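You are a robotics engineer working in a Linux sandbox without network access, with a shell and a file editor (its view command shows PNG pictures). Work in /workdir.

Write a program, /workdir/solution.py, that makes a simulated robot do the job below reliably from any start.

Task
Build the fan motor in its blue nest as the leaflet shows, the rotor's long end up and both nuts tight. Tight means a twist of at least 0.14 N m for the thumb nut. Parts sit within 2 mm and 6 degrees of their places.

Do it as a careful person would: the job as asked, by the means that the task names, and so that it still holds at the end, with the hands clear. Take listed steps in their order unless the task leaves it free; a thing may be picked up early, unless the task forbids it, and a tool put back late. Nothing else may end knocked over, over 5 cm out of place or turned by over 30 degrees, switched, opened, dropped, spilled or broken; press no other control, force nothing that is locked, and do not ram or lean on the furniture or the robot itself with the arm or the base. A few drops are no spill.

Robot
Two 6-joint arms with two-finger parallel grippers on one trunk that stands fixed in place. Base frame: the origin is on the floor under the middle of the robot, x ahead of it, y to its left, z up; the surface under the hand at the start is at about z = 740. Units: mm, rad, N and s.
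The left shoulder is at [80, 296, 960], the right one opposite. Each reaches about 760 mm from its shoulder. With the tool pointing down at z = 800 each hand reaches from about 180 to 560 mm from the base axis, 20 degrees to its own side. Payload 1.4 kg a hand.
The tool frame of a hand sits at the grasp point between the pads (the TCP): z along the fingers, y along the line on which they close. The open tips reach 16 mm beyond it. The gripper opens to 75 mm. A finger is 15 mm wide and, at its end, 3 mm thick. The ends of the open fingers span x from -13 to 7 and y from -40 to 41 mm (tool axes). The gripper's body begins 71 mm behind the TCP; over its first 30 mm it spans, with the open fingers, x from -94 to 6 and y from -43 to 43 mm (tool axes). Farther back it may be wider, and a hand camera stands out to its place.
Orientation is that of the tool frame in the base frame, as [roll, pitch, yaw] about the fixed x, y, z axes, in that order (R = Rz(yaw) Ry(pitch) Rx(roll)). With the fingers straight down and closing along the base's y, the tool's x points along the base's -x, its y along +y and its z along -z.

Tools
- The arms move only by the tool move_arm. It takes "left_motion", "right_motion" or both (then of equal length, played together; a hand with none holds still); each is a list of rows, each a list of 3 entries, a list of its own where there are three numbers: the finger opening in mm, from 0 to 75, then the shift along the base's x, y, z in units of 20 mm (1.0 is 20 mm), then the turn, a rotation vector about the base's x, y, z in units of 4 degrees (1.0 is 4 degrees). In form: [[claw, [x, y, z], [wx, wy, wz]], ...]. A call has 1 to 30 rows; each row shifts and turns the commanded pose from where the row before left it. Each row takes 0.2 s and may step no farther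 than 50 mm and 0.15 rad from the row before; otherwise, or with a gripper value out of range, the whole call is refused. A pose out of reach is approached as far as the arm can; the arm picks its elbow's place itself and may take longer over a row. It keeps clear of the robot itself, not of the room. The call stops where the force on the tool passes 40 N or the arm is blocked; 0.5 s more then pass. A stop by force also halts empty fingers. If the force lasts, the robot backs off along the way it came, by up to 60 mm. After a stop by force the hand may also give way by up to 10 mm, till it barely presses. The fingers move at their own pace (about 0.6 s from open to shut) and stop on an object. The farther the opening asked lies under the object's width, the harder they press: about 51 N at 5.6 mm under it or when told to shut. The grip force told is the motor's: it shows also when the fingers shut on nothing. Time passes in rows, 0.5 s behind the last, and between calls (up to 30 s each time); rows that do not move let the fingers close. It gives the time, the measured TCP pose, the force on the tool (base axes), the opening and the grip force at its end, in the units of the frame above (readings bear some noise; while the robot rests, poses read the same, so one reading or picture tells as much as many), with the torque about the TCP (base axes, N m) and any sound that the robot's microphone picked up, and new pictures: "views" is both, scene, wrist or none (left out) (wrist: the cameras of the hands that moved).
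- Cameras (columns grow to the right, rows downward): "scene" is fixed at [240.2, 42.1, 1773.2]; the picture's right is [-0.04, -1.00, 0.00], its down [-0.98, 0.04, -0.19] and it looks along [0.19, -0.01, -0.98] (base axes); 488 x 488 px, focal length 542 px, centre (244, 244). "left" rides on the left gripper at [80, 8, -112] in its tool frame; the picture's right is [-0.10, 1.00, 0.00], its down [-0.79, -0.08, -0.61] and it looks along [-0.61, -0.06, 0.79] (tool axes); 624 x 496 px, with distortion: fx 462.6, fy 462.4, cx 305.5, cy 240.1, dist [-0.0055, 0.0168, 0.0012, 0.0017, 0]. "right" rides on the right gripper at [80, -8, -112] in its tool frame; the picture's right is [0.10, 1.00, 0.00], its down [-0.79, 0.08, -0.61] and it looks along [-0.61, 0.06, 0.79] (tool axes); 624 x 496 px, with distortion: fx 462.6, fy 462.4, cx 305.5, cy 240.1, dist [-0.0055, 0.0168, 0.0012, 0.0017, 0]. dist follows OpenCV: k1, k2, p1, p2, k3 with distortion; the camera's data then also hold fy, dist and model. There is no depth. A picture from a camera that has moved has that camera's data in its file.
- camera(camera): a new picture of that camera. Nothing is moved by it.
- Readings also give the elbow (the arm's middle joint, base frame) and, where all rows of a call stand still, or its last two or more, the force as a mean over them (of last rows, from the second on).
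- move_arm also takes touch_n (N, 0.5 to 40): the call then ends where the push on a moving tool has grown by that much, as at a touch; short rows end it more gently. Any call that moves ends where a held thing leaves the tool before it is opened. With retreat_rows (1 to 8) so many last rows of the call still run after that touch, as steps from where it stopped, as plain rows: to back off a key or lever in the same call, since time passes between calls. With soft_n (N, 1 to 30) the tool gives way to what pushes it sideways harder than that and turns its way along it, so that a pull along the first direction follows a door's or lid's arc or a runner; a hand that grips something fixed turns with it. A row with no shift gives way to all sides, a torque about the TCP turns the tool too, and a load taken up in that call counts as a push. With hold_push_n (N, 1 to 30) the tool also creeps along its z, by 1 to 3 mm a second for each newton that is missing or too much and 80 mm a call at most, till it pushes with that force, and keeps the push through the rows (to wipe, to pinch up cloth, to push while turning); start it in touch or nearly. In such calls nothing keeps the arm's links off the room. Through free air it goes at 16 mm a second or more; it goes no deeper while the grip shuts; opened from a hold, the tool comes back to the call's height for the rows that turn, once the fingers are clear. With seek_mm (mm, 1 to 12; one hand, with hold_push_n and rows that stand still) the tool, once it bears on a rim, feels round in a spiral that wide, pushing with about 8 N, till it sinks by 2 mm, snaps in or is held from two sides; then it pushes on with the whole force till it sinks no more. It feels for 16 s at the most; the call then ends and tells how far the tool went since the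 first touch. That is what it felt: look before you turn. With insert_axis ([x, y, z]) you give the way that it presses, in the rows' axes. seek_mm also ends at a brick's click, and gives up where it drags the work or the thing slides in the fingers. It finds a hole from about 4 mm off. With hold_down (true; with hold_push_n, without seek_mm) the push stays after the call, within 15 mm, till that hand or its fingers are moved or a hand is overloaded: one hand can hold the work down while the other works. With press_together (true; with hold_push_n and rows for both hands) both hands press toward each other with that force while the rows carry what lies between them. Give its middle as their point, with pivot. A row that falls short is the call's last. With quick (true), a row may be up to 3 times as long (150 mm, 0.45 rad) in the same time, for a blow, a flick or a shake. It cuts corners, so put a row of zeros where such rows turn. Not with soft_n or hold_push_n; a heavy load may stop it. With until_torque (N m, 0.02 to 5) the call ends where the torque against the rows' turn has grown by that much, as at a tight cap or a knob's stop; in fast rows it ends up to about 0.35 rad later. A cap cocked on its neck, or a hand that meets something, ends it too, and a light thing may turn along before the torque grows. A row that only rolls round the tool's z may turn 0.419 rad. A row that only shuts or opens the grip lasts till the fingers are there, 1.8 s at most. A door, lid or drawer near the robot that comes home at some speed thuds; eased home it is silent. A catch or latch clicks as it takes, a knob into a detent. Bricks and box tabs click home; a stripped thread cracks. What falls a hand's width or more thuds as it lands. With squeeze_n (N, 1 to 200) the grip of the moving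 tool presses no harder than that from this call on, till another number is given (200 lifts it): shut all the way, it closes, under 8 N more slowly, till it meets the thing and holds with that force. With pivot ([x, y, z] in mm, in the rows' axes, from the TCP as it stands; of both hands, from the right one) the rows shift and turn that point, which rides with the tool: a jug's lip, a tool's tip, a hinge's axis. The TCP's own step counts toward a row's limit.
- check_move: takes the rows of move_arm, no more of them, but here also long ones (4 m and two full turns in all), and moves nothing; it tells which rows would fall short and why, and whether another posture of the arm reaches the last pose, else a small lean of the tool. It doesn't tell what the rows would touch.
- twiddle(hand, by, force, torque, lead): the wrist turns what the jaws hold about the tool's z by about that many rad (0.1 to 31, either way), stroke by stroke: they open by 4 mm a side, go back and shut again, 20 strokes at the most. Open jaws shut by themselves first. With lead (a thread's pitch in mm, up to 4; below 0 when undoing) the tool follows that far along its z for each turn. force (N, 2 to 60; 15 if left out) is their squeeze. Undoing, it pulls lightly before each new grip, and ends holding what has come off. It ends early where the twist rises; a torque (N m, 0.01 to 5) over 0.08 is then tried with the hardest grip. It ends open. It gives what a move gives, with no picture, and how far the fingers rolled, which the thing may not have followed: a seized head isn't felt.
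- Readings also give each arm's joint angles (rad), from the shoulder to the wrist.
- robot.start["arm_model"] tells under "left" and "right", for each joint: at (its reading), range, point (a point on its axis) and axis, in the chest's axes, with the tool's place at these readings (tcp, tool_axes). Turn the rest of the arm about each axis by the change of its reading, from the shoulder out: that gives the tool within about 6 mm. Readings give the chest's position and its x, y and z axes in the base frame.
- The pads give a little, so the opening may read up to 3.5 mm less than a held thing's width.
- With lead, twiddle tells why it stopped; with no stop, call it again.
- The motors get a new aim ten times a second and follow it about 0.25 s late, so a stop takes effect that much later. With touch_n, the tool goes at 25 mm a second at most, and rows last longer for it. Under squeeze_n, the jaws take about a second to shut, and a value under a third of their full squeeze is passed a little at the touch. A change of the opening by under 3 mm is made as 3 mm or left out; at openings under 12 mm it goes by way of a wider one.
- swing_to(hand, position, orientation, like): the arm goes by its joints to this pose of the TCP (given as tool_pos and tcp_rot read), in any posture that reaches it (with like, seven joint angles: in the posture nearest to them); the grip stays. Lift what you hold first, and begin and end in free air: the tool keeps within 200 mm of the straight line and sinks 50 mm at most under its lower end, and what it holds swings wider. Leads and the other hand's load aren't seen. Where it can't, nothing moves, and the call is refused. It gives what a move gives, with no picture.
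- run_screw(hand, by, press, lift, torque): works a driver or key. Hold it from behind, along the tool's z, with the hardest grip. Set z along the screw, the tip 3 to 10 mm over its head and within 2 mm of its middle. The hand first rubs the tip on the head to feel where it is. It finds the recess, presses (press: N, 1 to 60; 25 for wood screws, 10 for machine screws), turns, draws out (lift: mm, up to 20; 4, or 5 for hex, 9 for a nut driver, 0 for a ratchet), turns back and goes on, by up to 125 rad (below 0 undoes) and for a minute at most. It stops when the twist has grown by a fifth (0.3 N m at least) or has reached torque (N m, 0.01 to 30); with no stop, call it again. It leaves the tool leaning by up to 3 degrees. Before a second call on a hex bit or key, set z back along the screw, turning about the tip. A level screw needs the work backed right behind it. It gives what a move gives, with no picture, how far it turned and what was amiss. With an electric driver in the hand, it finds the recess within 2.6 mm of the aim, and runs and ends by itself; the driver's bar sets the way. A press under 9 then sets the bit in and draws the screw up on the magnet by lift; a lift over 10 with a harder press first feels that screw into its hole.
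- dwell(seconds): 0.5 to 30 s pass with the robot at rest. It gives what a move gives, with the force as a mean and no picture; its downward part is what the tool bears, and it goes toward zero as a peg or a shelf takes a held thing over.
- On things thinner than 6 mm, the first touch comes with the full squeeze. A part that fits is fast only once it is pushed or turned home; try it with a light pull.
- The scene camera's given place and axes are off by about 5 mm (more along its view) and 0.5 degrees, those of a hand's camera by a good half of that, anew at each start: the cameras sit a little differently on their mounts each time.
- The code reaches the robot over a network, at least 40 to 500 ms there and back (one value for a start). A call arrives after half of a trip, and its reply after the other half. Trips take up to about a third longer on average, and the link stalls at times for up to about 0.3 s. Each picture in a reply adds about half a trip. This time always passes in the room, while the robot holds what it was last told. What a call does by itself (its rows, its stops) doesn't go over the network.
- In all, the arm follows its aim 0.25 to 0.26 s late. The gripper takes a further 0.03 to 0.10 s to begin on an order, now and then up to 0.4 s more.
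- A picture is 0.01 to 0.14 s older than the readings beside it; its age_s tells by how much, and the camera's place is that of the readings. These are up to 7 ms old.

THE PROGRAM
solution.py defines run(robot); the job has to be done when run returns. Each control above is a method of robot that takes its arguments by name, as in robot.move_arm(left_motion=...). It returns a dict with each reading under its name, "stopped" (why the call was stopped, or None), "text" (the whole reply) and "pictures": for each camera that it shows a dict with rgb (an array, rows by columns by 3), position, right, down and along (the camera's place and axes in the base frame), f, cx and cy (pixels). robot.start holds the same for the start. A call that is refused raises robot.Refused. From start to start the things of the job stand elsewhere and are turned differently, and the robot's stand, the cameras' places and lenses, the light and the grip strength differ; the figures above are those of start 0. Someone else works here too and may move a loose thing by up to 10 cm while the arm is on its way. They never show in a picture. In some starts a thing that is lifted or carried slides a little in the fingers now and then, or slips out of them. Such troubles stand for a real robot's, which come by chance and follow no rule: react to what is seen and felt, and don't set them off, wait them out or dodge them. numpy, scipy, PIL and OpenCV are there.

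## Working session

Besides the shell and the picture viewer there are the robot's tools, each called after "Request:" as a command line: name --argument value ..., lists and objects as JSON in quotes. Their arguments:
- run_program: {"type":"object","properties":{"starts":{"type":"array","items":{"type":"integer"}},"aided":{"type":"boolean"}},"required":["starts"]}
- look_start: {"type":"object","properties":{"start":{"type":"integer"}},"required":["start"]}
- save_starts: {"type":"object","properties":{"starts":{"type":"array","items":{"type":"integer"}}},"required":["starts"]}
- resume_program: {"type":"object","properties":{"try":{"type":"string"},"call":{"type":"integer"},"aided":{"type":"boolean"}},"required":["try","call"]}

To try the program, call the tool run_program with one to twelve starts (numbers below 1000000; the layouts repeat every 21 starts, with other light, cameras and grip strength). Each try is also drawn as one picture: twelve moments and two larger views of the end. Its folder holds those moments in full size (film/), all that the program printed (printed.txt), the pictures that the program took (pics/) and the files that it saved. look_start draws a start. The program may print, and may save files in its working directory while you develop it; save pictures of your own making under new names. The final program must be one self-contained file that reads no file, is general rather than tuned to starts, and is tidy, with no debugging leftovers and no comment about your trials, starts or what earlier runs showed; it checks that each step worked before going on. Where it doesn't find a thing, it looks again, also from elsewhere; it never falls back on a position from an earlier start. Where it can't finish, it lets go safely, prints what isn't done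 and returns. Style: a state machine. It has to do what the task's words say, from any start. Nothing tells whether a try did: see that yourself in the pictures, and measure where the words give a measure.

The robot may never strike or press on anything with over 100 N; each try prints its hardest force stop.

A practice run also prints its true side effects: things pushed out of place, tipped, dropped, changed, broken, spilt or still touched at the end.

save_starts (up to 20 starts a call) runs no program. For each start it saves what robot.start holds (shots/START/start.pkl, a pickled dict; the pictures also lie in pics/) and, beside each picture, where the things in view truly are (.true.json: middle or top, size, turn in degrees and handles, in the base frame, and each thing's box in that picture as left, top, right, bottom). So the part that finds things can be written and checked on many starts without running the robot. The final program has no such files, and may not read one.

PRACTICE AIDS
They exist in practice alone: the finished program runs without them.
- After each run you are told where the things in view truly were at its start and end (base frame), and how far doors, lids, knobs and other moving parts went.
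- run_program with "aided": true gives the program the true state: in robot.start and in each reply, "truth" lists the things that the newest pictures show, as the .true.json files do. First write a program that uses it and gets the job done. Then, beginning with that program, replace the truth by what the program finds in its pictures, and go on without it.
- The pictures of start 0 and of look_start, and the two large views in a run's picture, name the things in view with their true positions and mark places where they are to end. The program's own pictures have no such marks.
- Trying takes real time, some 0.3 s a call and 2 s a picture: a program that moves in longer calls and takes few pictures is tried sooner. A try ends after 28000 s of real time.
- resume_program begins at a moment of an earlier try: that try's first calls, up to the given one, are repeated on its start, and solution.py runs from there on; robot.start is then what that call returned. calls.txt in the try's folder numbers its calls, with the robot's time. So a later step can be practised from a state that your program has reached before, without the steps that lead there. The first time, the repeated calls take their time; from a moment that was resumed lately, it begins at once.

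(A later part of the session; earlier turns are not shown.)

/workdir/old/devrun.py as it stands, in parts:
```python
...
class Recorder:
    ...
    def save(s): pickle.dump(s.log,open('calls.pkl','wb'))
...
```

View /workdir/tmp/a.png

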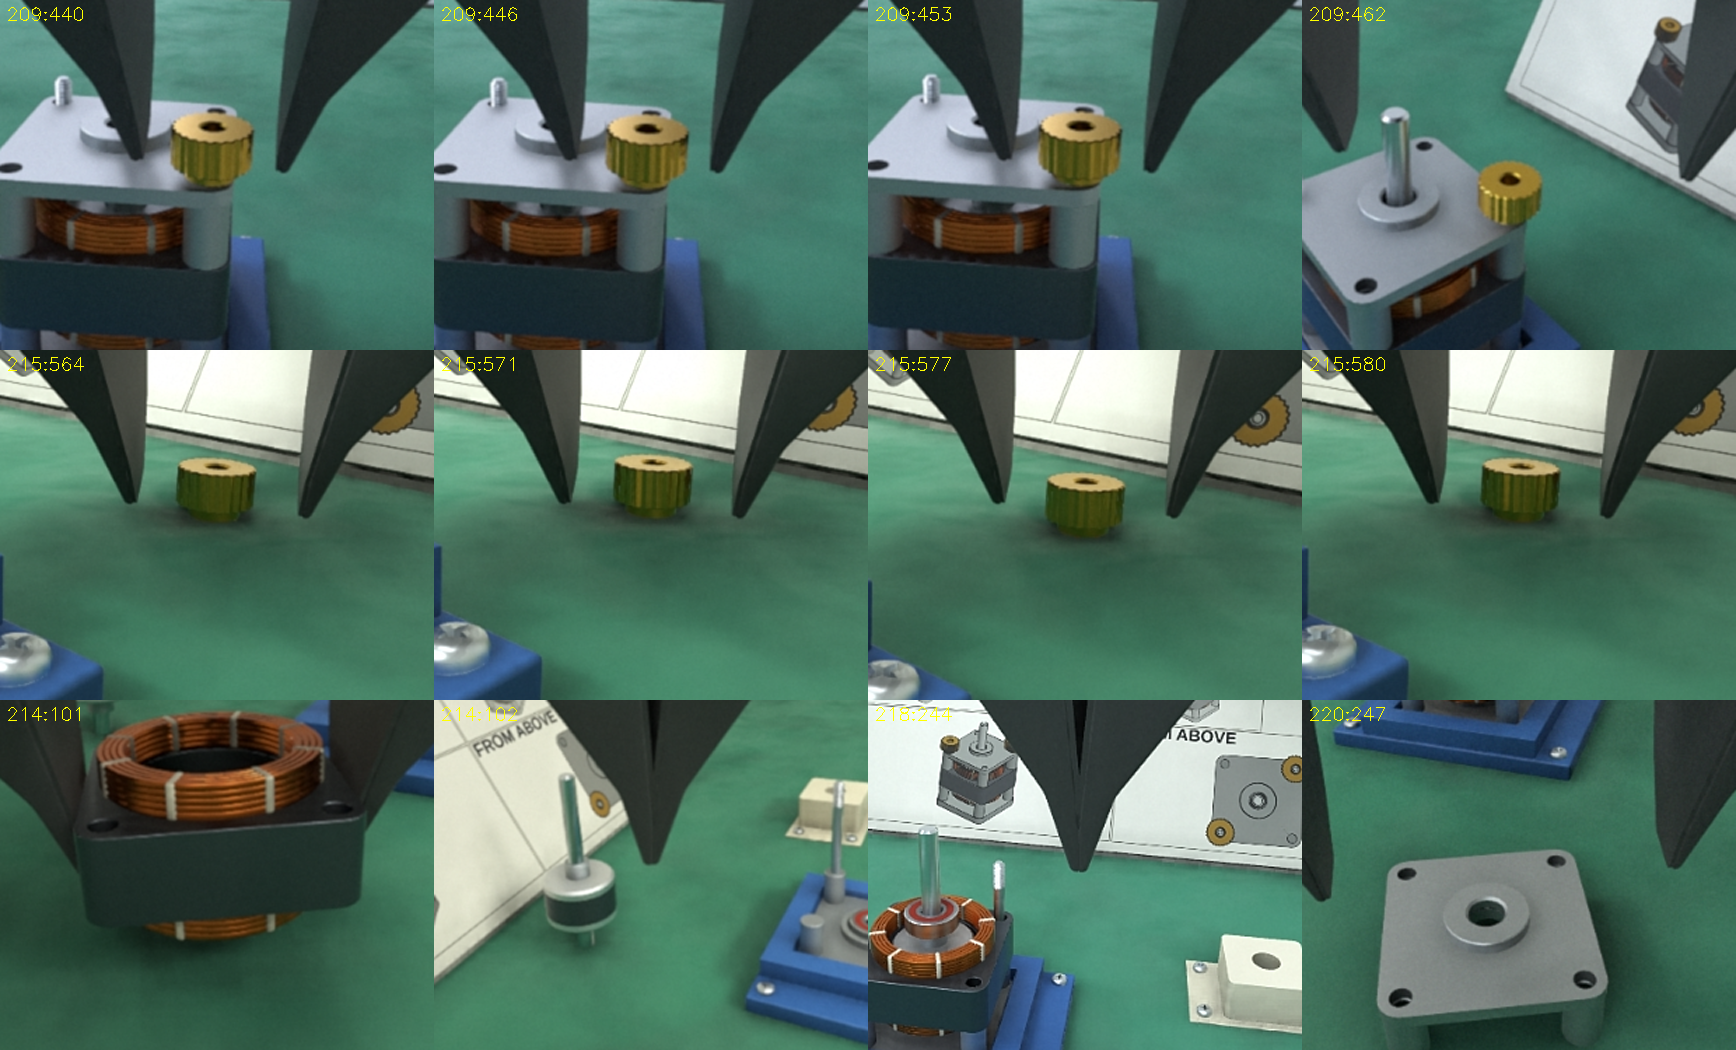

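Request:
run_program --starts '[221,222,223,224,225,226,227,228,229,230,231,232]'

```text
start 221: the program ran to its end; ended at 1316 s after 710 calls; force stops 0; side effects: none; picture: runs/097_start221/film.png
truly, at the start (base frame, mm): ball bearing middle [439.0, 90.0, 743.0], turned -29.0 degrees; ball bearing middle [390.0, 182.0, 743.0], turned 96.0 degrees; wound stator middle [481.0, 213.0, 758.0], turned 102.0 degrees; rotor middle [433.0, 13.0, 786.0], turned -5.0 degrees; front motor bracket middle [620.0, -196.0, 752.0], turned 105.0 degrees; thumb nut middle [654.0, -73.0, 746.0], turned 161.0 degrees; thumb nut middle [550.0, -296.0, 746.0], turned -51.0 degrees; rear motor bracket middle [535.0, 40.0, 783.0], turned -90.0 degrees
truly, at the end (base frame, mm): wound stator middle [535.0, 40.0, 780.0], turned 89.0 degrees; rotor middle [535.0, 40.0, 796.0], turned 5.0 degrees; front motor bracket middle [535.0, 40.0, 802.0], turned 89.0 degrees; thumb nut middle [512.0, 64.0, 816.0], turned 132.0 degrees; thumb nut middle [558.0, 16.0, 816.0], turned -56.0 degrees; rear motor bracket middle [535.0, 40.0, 783.0], turned -91.0 degrees
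The first nut holds a twist of 0.27 N m.
The second nut holds a twist of 0.28 N m.
The motor is built and both nuts are tight.

start 222: the program ran to its end; ended at 1367 s after 628 calls; force stops 0; side effects: none; picture: runs/097_start222/film.png
truly, at the start (base frame, mm): ball bearing middle [523.0, -116.0, 743.0], turned -78.0 degrees; ball bearing middle [310.0, 13.0, 743.0], turned 24.0 degrees; wound stator middle [588.0, 111.0, 758.0], turned 162.0 degrees; rotor middle [507.0, -344.0, 786.0], turned 135.0 degrees; front motor bracket middle [355.0, -60.0, 752.0], turned -50.0 degrees; thumb nut middle [404.0, 43.0, 746.0], turned 129.0 degrees; thumb nut middle [380.0, -211.0, 746.0], turned 22.0 degrees; rear motor bracket middle [535.0, -10.0, 783.0], turned -90.0 degrees
truly, at the end (base frame, mm): wound stator middle [534.0, -10.0, 780.0], turned 179.0 degrees; rotor middle [535.0, -10.0, 796.0], turned 170.0 degrees; front motor bracket middle [534.0, -10.0, 802.0], turned -91.0 degrees; thumb nut middle [512.0, 14.0, 816.0], turned 55.0 degrees; thumb nut middle [558.0, -34.0, 816.0], turned -26.0 degrees; rear motor bracket middle [535.0, -10.0, 783.0], turned -91.0 degrees
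Trouble: the bearing is no longer where it was.
The first nut holds a twist of 0.33 N m.
The second nut holds a twist of 0.40 N m.
The motor is built and both nuts are tight.

start 223: the program ran to its end; ended at 1273 s after 687 calls; force stops 0; side effects: none; picture: runs/097_start223/film.png
truly, at the start (base frame, mm): ball bearing middle [382.0, 134.0, 743.0], turned 10.0 degrees; wound stator middle [604.0, 95.0, 758.0], turned 164.0 degrees; rotor middle [418.0, -258.0, 786.0], turned -180.0 degrees; front motor bracket middle [430.0, -124.0, 752.0], turned 14.0 degrees; thumb nut middle [359.0, -1.0, 746.0], turned 126.0 degrees; thumb nut middle [418.0, -200.0, 746.0], turned -31.0 degrees; rear motor bracket middle [535.0, -10.0, 783.0], turned -90.0 degrees
truly, at the end (base frame, mm): wound stator middle [535.0, -10.0, 780.0], turned 179.0 degrees; rotor middle [535.0, -10.0, 796.0], turned -151.0 degrees; front motor bracket middle [535.0, -10.0, 802.0], turned -1.0 degrees; thumb nut middle [512.0, 14.0, 816.0], turned 65.0 degrees; thumb nut middle [558.0, -34.0, 816.0], turned -83.0 degrees; rear motor bracket middle [535.0, -10.0, 783.0], turned -91.0 degrees
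The first nut holds a twist of 0.27 N m.
The second nut holds a twist of 0.26 N m.
The motor is built and both nuts are tight.

start 224: the program ran to its end; ended at 1669 s after 765 calls; force stops 0; side effects: none; picture: runs/097_start224/film.png
truly, at the start (base frame, mm): ball bearing middle [530.0, 134.0, 743.0], turned -82.0 degrees; ball bearing middle [490.0, 4.0, 743.0], turned -60.0 degrees; wound stator middle [645.0, 136.0, 758.0], turned 85.0 degrees; rotor middle [530.0, -341.0, 786.0], turned 102.0 degrees; front motor bracket middle [534.0, -160.0, 752.0], turned 131.0 degrees; thumb nut middle [449.0, -25.0, 746.0], turned -85.0 degrees; thumb nut middle [542.0, -230.0, 746.0], turned -162.0 degrees
truly, at the end (base frame, mm): wound stator middle [584.0, -10.0, 780.0], turned 89.0 degrees; rotor middle [585.0, -10.0, 796.0], turned 139.0 degrees; front motor bracket middle [584.0, -10.0, 802.0], turned 89.0 degrees; thumb nut middle [562.0, 13.0, 816.0], turned -115.0 degrees; thumb nut middle [608.0, -34.0, 816.0], turned 167.0 degrees; rear motor bracket middle [585.0, -10.0, 783.0], turned -91.0 degrees
The first nut holds a twist of 0.30 N m.
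The second nut holds a twist of 0.24 N m.
The motor is built and both nuts are tight.

start 225: the program ran to its end; ended at 1347 s after 612 calls; force stops 0; side effects: none; picture: runs/097_start225/film.png
truly, at the start (base frame, mm): ball bearing middle [568.0, 275.0, 743.0], turned 108.0 degrees; wound stator middle [616.0, 204.0, 758.0], turned -43.0 degrees; rotor middle [626.0, 99.0, 786.0], turned 109.0 degrees; front motor bracket middle [375.0, -185.0, 752.0], turned 115.0 degrees; thumb nut middle [613.0, 33.0, 746.0], turned -58.0 degrees; thumb nut middle [471.0, -79.0, 746.0], turned 56.0 degrees
truly, at the end (base frame, mm): wound stator middle [535.0, 90.0, 780.0], turned -1.0 degrees; rotor middle [535.0, 89.0, 796.0], turned 112.0 degrees; front motor bracket middle [535.0, 90.0, 802.0], turned 179.0 degrees; thumb nut middle [512.0, 114.0, 816.0], turned -74.0 degrees; thumb nut middle [558.0, 66.0, 816.0], turned 48.0 degrees
The first nut holds a twist of 0.35 N m.
The second nut holds a twist of 0.26 N m.
The motor is built and both nuts are tight.

start 226: the program ran to its end; ended at 1366 s after 661 calls; force stops 0; side effects: none; picture: runs/097_start226/film.png
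truly, at the start (base frame, mm): ball bearing middle [398.0, -2.0, 743.0], turned -67.0 degrees; ball bearing middle [659.0, 207.0, 743.0], turned 108.0 degrees; wound stator middle [411.0, 94.0, 758.0], turned 44.0 degrees; rotor middle [639.0, 150.0, 786.0], turned 8.0 degrees; front motor bracket middle [636.0, 60.0, 752.0], turned -173.0 degrees; thumb nut middle [511.0, -96.0, 746.0], turned -142.0 degrees; thumb nut middle [502.0, -151.0, 746.0], turned 167.0 degrees
truly, at the end (base frame, mm): wound stator middle [535.0, 90.0, 780.0], turned 89.0 degrees; rotor middle [535.0, 90.0, 796.0], turned -2.0 degrees; front motor bracket middle [534.0, 90.0, 802.0], turned 179.0 degrees; thumb nut middle [512.0, 114.0, 816.0], turned -126.0 degrees; thumb nut middle [558.0, 66.0, 816.0], turned 167.0 degrees
Trouble: the thumb nut is no longer where it was.
The first nut holds a twist of 0.28 N m.
The second nut holds a twist of 0.23 N m.
The motor is built and both nuts are tight.

start 227: the program ran to its end; ended at 1223 s after 626 calls; force stops 0; side effects: none; picture: runs/097_start227/film.png
truly, at the start (base frame, mm): ball bearing middle [420.0, 45.0, 743.0], turned 137.0 degrees; ball bearing middle [439.0, 317.0, 743.0], turned 74.0 degrees; wound stator middle [318.0, 209.0, 758.0], turned -63.0 degrees; rotor middle [602.0, 20.0, 786.0], turned 76.0 degrees; front motor bracket middle [439.0, -249.0, 752.0], turned 156.0 degrees; thumb nut middle [499.0, -63.0, 746.0], turned -63.0 degrees; thumb nut middle [515.0, -119.0, 746.0], turned 158.0 degrees; rear motor bracket middle [535.0, 40.0, 783.0], turned -90.0 degrees
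truly, at the end (base frame, mm): wound stator middle [535.0, 40.0, 780.0], turned -91.0 degrees; rotor middle [535.0, 40.0, 796.0], turned 75.0 degrees; front motor bracket middle [535.0, 40.0, 802.0], turned 179.0 degrees; thumb nut middle [558.0, 16.0, 816.0], turned -118.0 degrees; thumb nut middle [512.0, 64.0, 816.0], turned 137.0 degrees; rear motor bracket middle [535.0, 40.0, 783.0], turned -91.0 degrees
Trouble: the bearing is no longer where it was.
The first nut holds a twist of 0.44 N m.
The second nut holds a twist of 0.23 N m.
The motor is built and both nuts are tight.

start 228: the program ran to its end; ended at 1353 s after 695 calls; force stops 0; side effects: none; picture: runs/097_start228/film.png
truly, at the start (base frame, mm): ball bearing middle [625.0, 250.0, 743.0], turned 173.0 degrees; ball bearing middle [517.0, -14.0, 743.0], turned -42.0 degrees; wound stator middle [395.0, 327.0, 758.0], turned -100.0 degrees; rotor middle [425.0, -32.0, 786.0], turned 118.0 degrees; front motor bracket middle [562.0, -166.0, 752.0], turned -21.0 degrees; thumb nut middle [507.0, 192.0, 746.0], turned 14.0 degrees
truly, at the end (base frame, mm): wound stator middle [536.0, 90.0, 780.0], turned -91.0 degrees; rotor middle [535.0, 90.0, 796.0], turned 133.0 degrees; front motor bracket middle [535.0, 90.0, 802.0], turned 89.0 degrees; thumb nut middle [558.0, 66.0, 816.0], turned -40.0 degrees; thumb nut middle [512.0, 114.0, 816.0], turned -133.0 degrees
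The first nut holds a twist of 0.31 N m.
The second nut holds a twist of 0.22 N m.
The motor is built and both nuts are tight.

start 229: the program ran to its end; ended at 1403 s after 593 calls; force stops 0; side effects: none; picture: runs/097_start229/film.png
truly, at the start (base frame, mm): ball bearing middle [427.0, 136.0, 743.0], turned -53.0 degrees; ball bearing middle [461.0, -22.0, 743.0], turned 72.0 degrees; wound stator middle [437.0, 206.0, 758.0], turned -118.0 degrees; rotor middle [513.0, 210.0, 786.0], turned 77.0 degrees; front motor bracket middle [544.0, -271.0, 752.0], turned 171.0 degrees; thumb nut middle [617.0, 113.0, 746.0], turned 152.0 degrees; thumb nut middle [471.0, -136.0, 746.0], turned -158.0 degrees
truly, at the end (base frame, mm): wound stator middle [535.0, 90.0, 780.0], turned -91.0 degrees; rotor middle [535.0, 89.0, 796.0], turned 59.0 degrees; front motor bracket middle [535.0, 89.0, 802.0], turned -91.0 degrees; thumb nut middle [512.0, 114.0, 816.0], turned 89.0 degrees; thumb nut middle [558.0, 66.0, 816.0], turned 179.0 degrees
The first nut holds a twist of 0.28 N m.
The second nut holds a twist of 0.21 N m.
The motor is built and both nuts are tight.

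start 230: the program ran to its end; ended at 1354 s after 673 calls; force stops 0; side effects: none; picture: runs/097_start230/film.png
truly, at the start (base frame, mm): ball bearing middle [493.0, 203.0, 743.0], turned 95.0 degrees; ball bearing middle [628.0, -71.0, 743.0], turned -60.0 degrees; wound stator middle [426.0, 108.0, 758.0], turned 106.0 degrees; rotor middle [467.0, -257.0, 786.0], turned 167.0 degrees; front motor bracket middle [331.0, -95.0, 752.0], turned -158.0 degrees; thumb nut middle [440.0, -58.0, 746.0], turned -146.0 degrees; thumb nut middle [641.0, -196.0, 746.0], turned -170.0 degrees; rear motor bracket middle [535.0, -10.0, 783.0], turned -90.0 degrees
truly, at the end (base frame, mm): wound stator middle [535.0, -10.0, 780.0], turned 89.0 degrees; rotor middle [535.0, -10.0, 796.0], turned -168.0 degrees; front motor bracket middle [535.0, -10.0, 802.0], turned 179.0 degrees; thumb nut middle [558.0, -34.0, 816.0], turned 171.0 degrees; thumb nut middle [512.0, 14.0, 816.0], turned 180.0 degrees; rear motor bracket middle [535.0, -10.0, 783.0], turned -91.0 degrees
The first nut holds a twist of 0.29 N m.
The second nut holds a twist of 0.25 N m.
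The motor is built and both nuts are tight.

start 231: the program ran to its end; ended at 1222 s after 612 calls; force stops 0; side effects: none; picture: runs/097_start231/film.png
truly, at the start (base frame, mm): ball bearing middle [375.0, 290.0, 743.0], turned 59.0 degrees; ball bearing middle [471.0, 242.0, 743.0], turned 153.0 degrees; wound stator middle [564.0, 305.0, 758.0], turned -24.0 degrees; rotor middle [667.0, 159.0, 786.0], turned -28.0 degrees; front motor bracket middle [454.0, -231.0, 752.0], turned 71.0 degrees; thumb nut middle [640.0, 85.0, 746.0], turned -143.0 degrees; thumb nut middle [513.0, -36.0, 746.0], turned 20.0 degrees; rear motor bracket middle [535.0, 90.0, 783.0], turned -90.0 degrees
truly, at the end (base frame, mm): wound stator middle [535.0, 90.0, 780.0], turned -1.0 degrees; rotor middle [535.0, 90.0, 796.0], turned -35.0 degrees; front motor bracket middle [535.0, 90.0, 802.0], turned 179.0 degrees; thumb nut middle [512.0, 114.0, 816.0], turned -172.0 degrees; thumb nut middle [558.0, 66.0, 816.0], turned 2.0 degrees
The first nut holds a twist of 0.34 N m.
The second nut holds a twist of 0.32 N m.
The motor is built and both nuts are tight.

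start 232: the program ran to its end; ended at 1342 s after 624 calls; force stops 0; side effects: none; picture: runs/097_start232/film.png
truly, at the start (base frame, mm): ball bearing middle [447.0, 117.0, 743.0], turned 10.0 degrees; ball bearing middle [554.0, 414.0, 743.0], turned 34.0 degrees; wound stator middle [650.0, 172.0, 758.0], turned -180.0 degrees; rotor middle [419.0, 237.0, 786.0], turned -60.0 degrees; front motor bracket middle [553.0, -96.0, 752.0], turned 109.0 degrees; thumb nut middle [331.0, 111.0, 746.0], turned -154.0 degrees; thumb nut middle [543.0, -180.0, 746.0], turned -48.0 degrees; rear motor bracket middle [535.0, 190.0, 783.0], turned -90.0 degrees
truly, at the end (base frame, mm): wound stator middle [534.0, 190.0, 780.0], turned 179.0 degrees; rotor middle [535.0, 190.0, 796.0], turned -67.0 degrees; front motor bracket middle [535.0, 190.0, 802.0], turned 179.0 degrees; thumb nut middle [558.0, 166.0, 816.0], turned 161.0 degrees; thumb nut middle [512.0, 214.0, 816.0], turned -35.0 degrees; rear motor bracket middle [535.0, 190.0, 783.0], turned -91.0 degrees
Trouble: the stator is no longer where it was.
The first nut holds a twist of 0.46 N m.
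The second nut holds a twist of 0.30 N m.
The motor is built and both nuts are tight.
```

```bash
cd /workdir && cmp solution.py final_096.py && echo same && wc -l solution.py && ls runs | tail -14 && ls runs/097_start221 && ls runs/097_start221/film && ls runs/097_start221/pics | tail -6
```

```text
same
2408 solution.py
096_start219
096_start220
097_start221
097_start222
097_start223
097_start224
097_start225
097_start226
097_start227
097_start228
097_start229
097_start230
097_start231
097_start232
calls.txt
film
film.png
pics
printed.txt
solution.py
00_0s.png
01_53s.png
02_88s.png
03_146s.png
04_204s.png
05_315s.png
06_442s.png
07_643s.png
08_755s.png
09_934s.png
10_1094s.png
11_1316s.png
752_left.json
752_left.png
759_left.json
759_left.png
770_left.json
770_left.png
```

```bash
cd /workdir && python3 - <<'E'
from PIL import Image, ImageDraw
import glob,re,os
W,H=468,372
M=Image.new('RGB',(W*4,H*3))
for i,s in enumerate(range(221,233)):
    fs=[f for f in glob.glob(f'runs/097_start{s}/pics/*.png') if 'scene' not in f]
    fs.sort(key=lambda f:int(os.path.basename(f).split('_')[0]))
    im=Image.open(fs[-1]).convert('RGB').resize((W,H))
    ImageDraw.Draw(im).text((5,5),f'{s} {os.path.basename(fs[-1])}',fill=(255,0,0))
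    M.paste(im,((i%4)*W,(i//4)*H))
M.save('/tmp/end_097.png')
E
for s in $(seq 221 232); do echo "== $s"; tail -3 runs/097_start$s/printed.txt; done; echo; grep -il -E "twist" runs/09[67]_start*/printed.txt | wc -l
```

```text
== 221
The first nut holds a twist of 0.27 N m.
The second nut holds a twist of 0.28 N m.
The motor is built and both nuts are tight.
== 222
The first nut holds a twist of 0.33 N m.
The second nut holds a twist of 0.40 N m.
The motor is built and both nuts are tight.
== 223
The first nut holds a twist of 0.27 N m.
The second nut holds a twist of 0.26 N m.
The motor is built and both nuts are tight.
== 224
The first nut holds a twist of 0.30 N m.
The second nut holds a twist of 0.24 N m.
The motor is built and both nuts are tight.
== 225
The first nut holds a twist of 0.35 N m.
The second nut holds a twist of 0.26 N m.
The motor is built and both nuts are tight.
== 226
The first nut holds a twist of 0.28 N m.
The second nut holds a twist of 0.23 N m.
The motor is built and both nuts are tight.
== 227
The first nut holds a twist of 0.44 N m.
The second nut holds a twist of 0.23 N m.
The motor is built and both nuts are tight.
== 228
The first nut holds a twist of 0.31 N m.
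The second nut holds a twist of 0.22 N m.
The motor is built and both nuts are tight.
== 229
The first nut holds a twist of 0.28 N m.
The second nut holds a twist of 0.21 N m.
The motor is built and both nuts are tight.
== 230
The first nut holds a twist of 0.29 N m.
The second nut holds a twist of 0.25 N m.
The motor is built and both nuts are tight.
== 231
The first nut holds a twist of 0.34 N m.
The second nut holds a twist of 0.32 N m.
The motor is built and both nuts are tight.
== 232
The first nut holds a twist of 0.46 N m.
The second nut holds a twist of 0.30 N m.
The motor is built and both nuts are tight.

24
```

View /tmp/end_097.png

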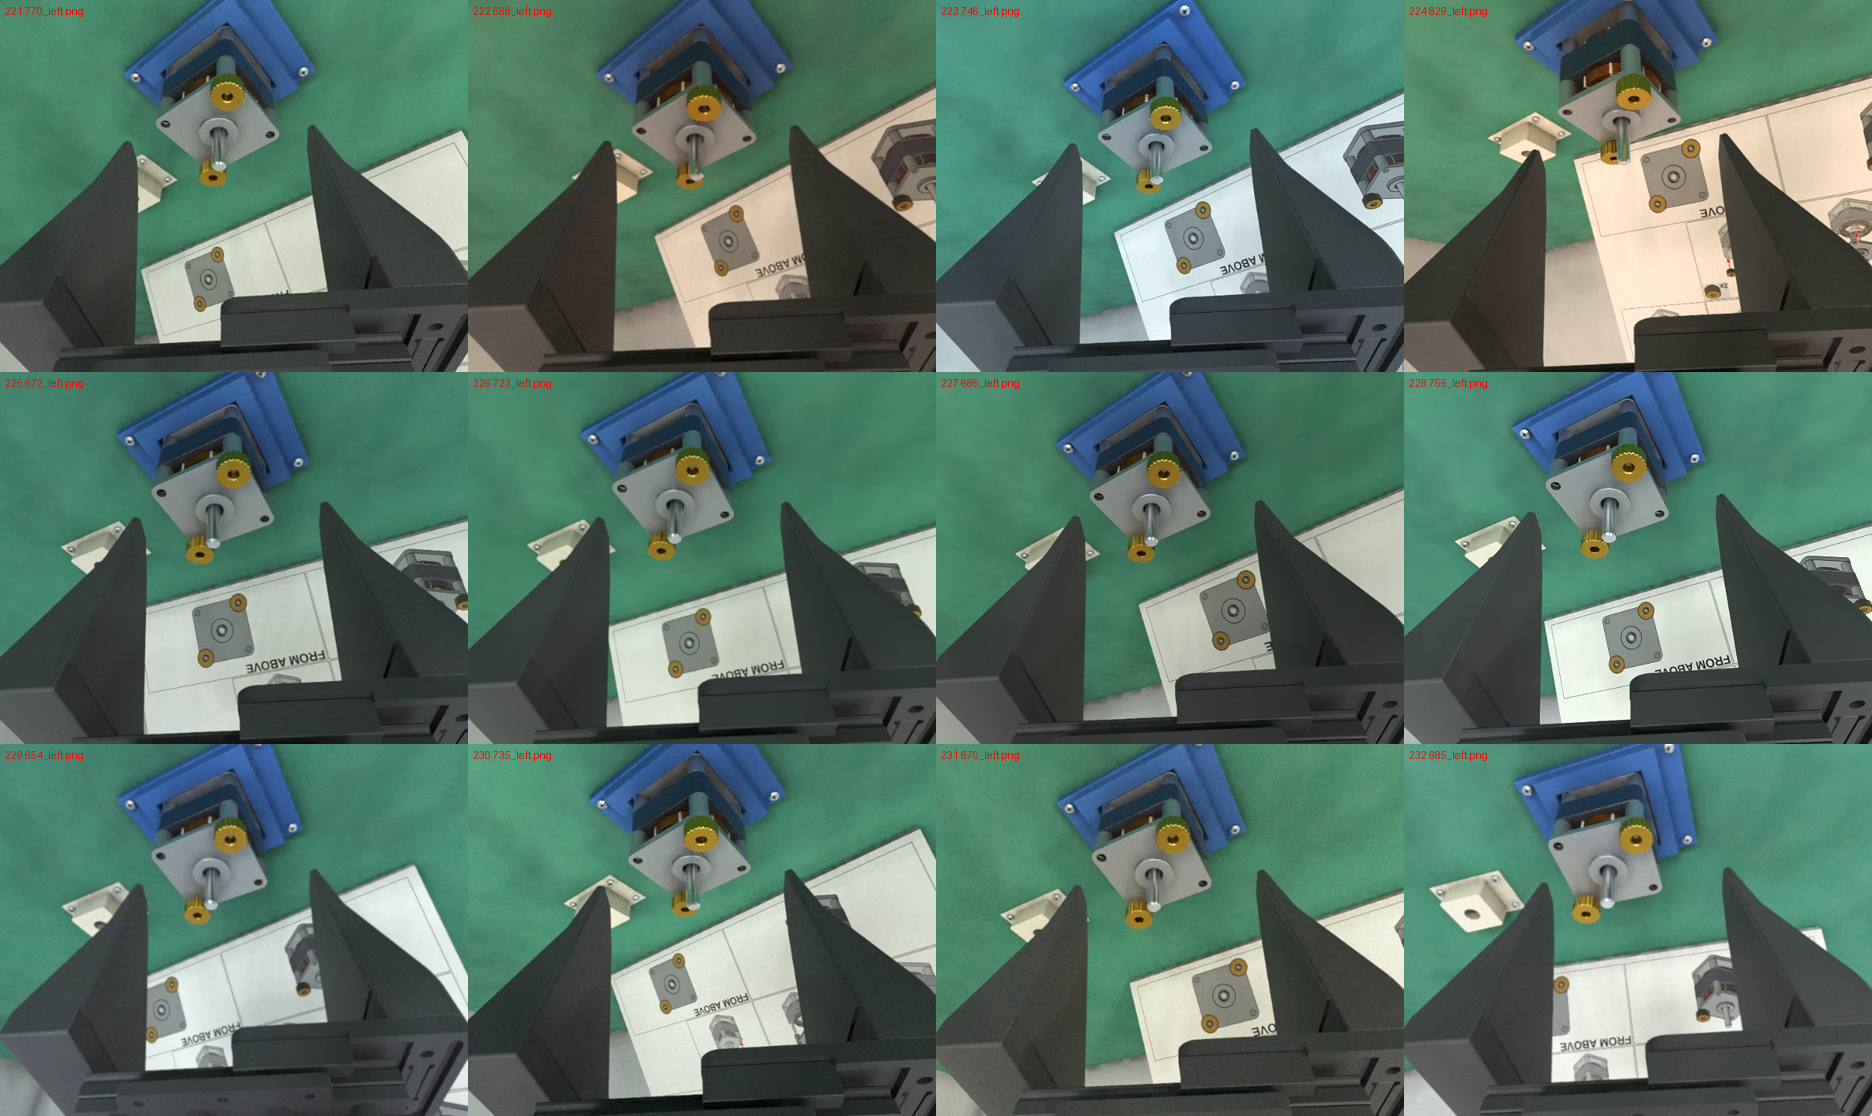

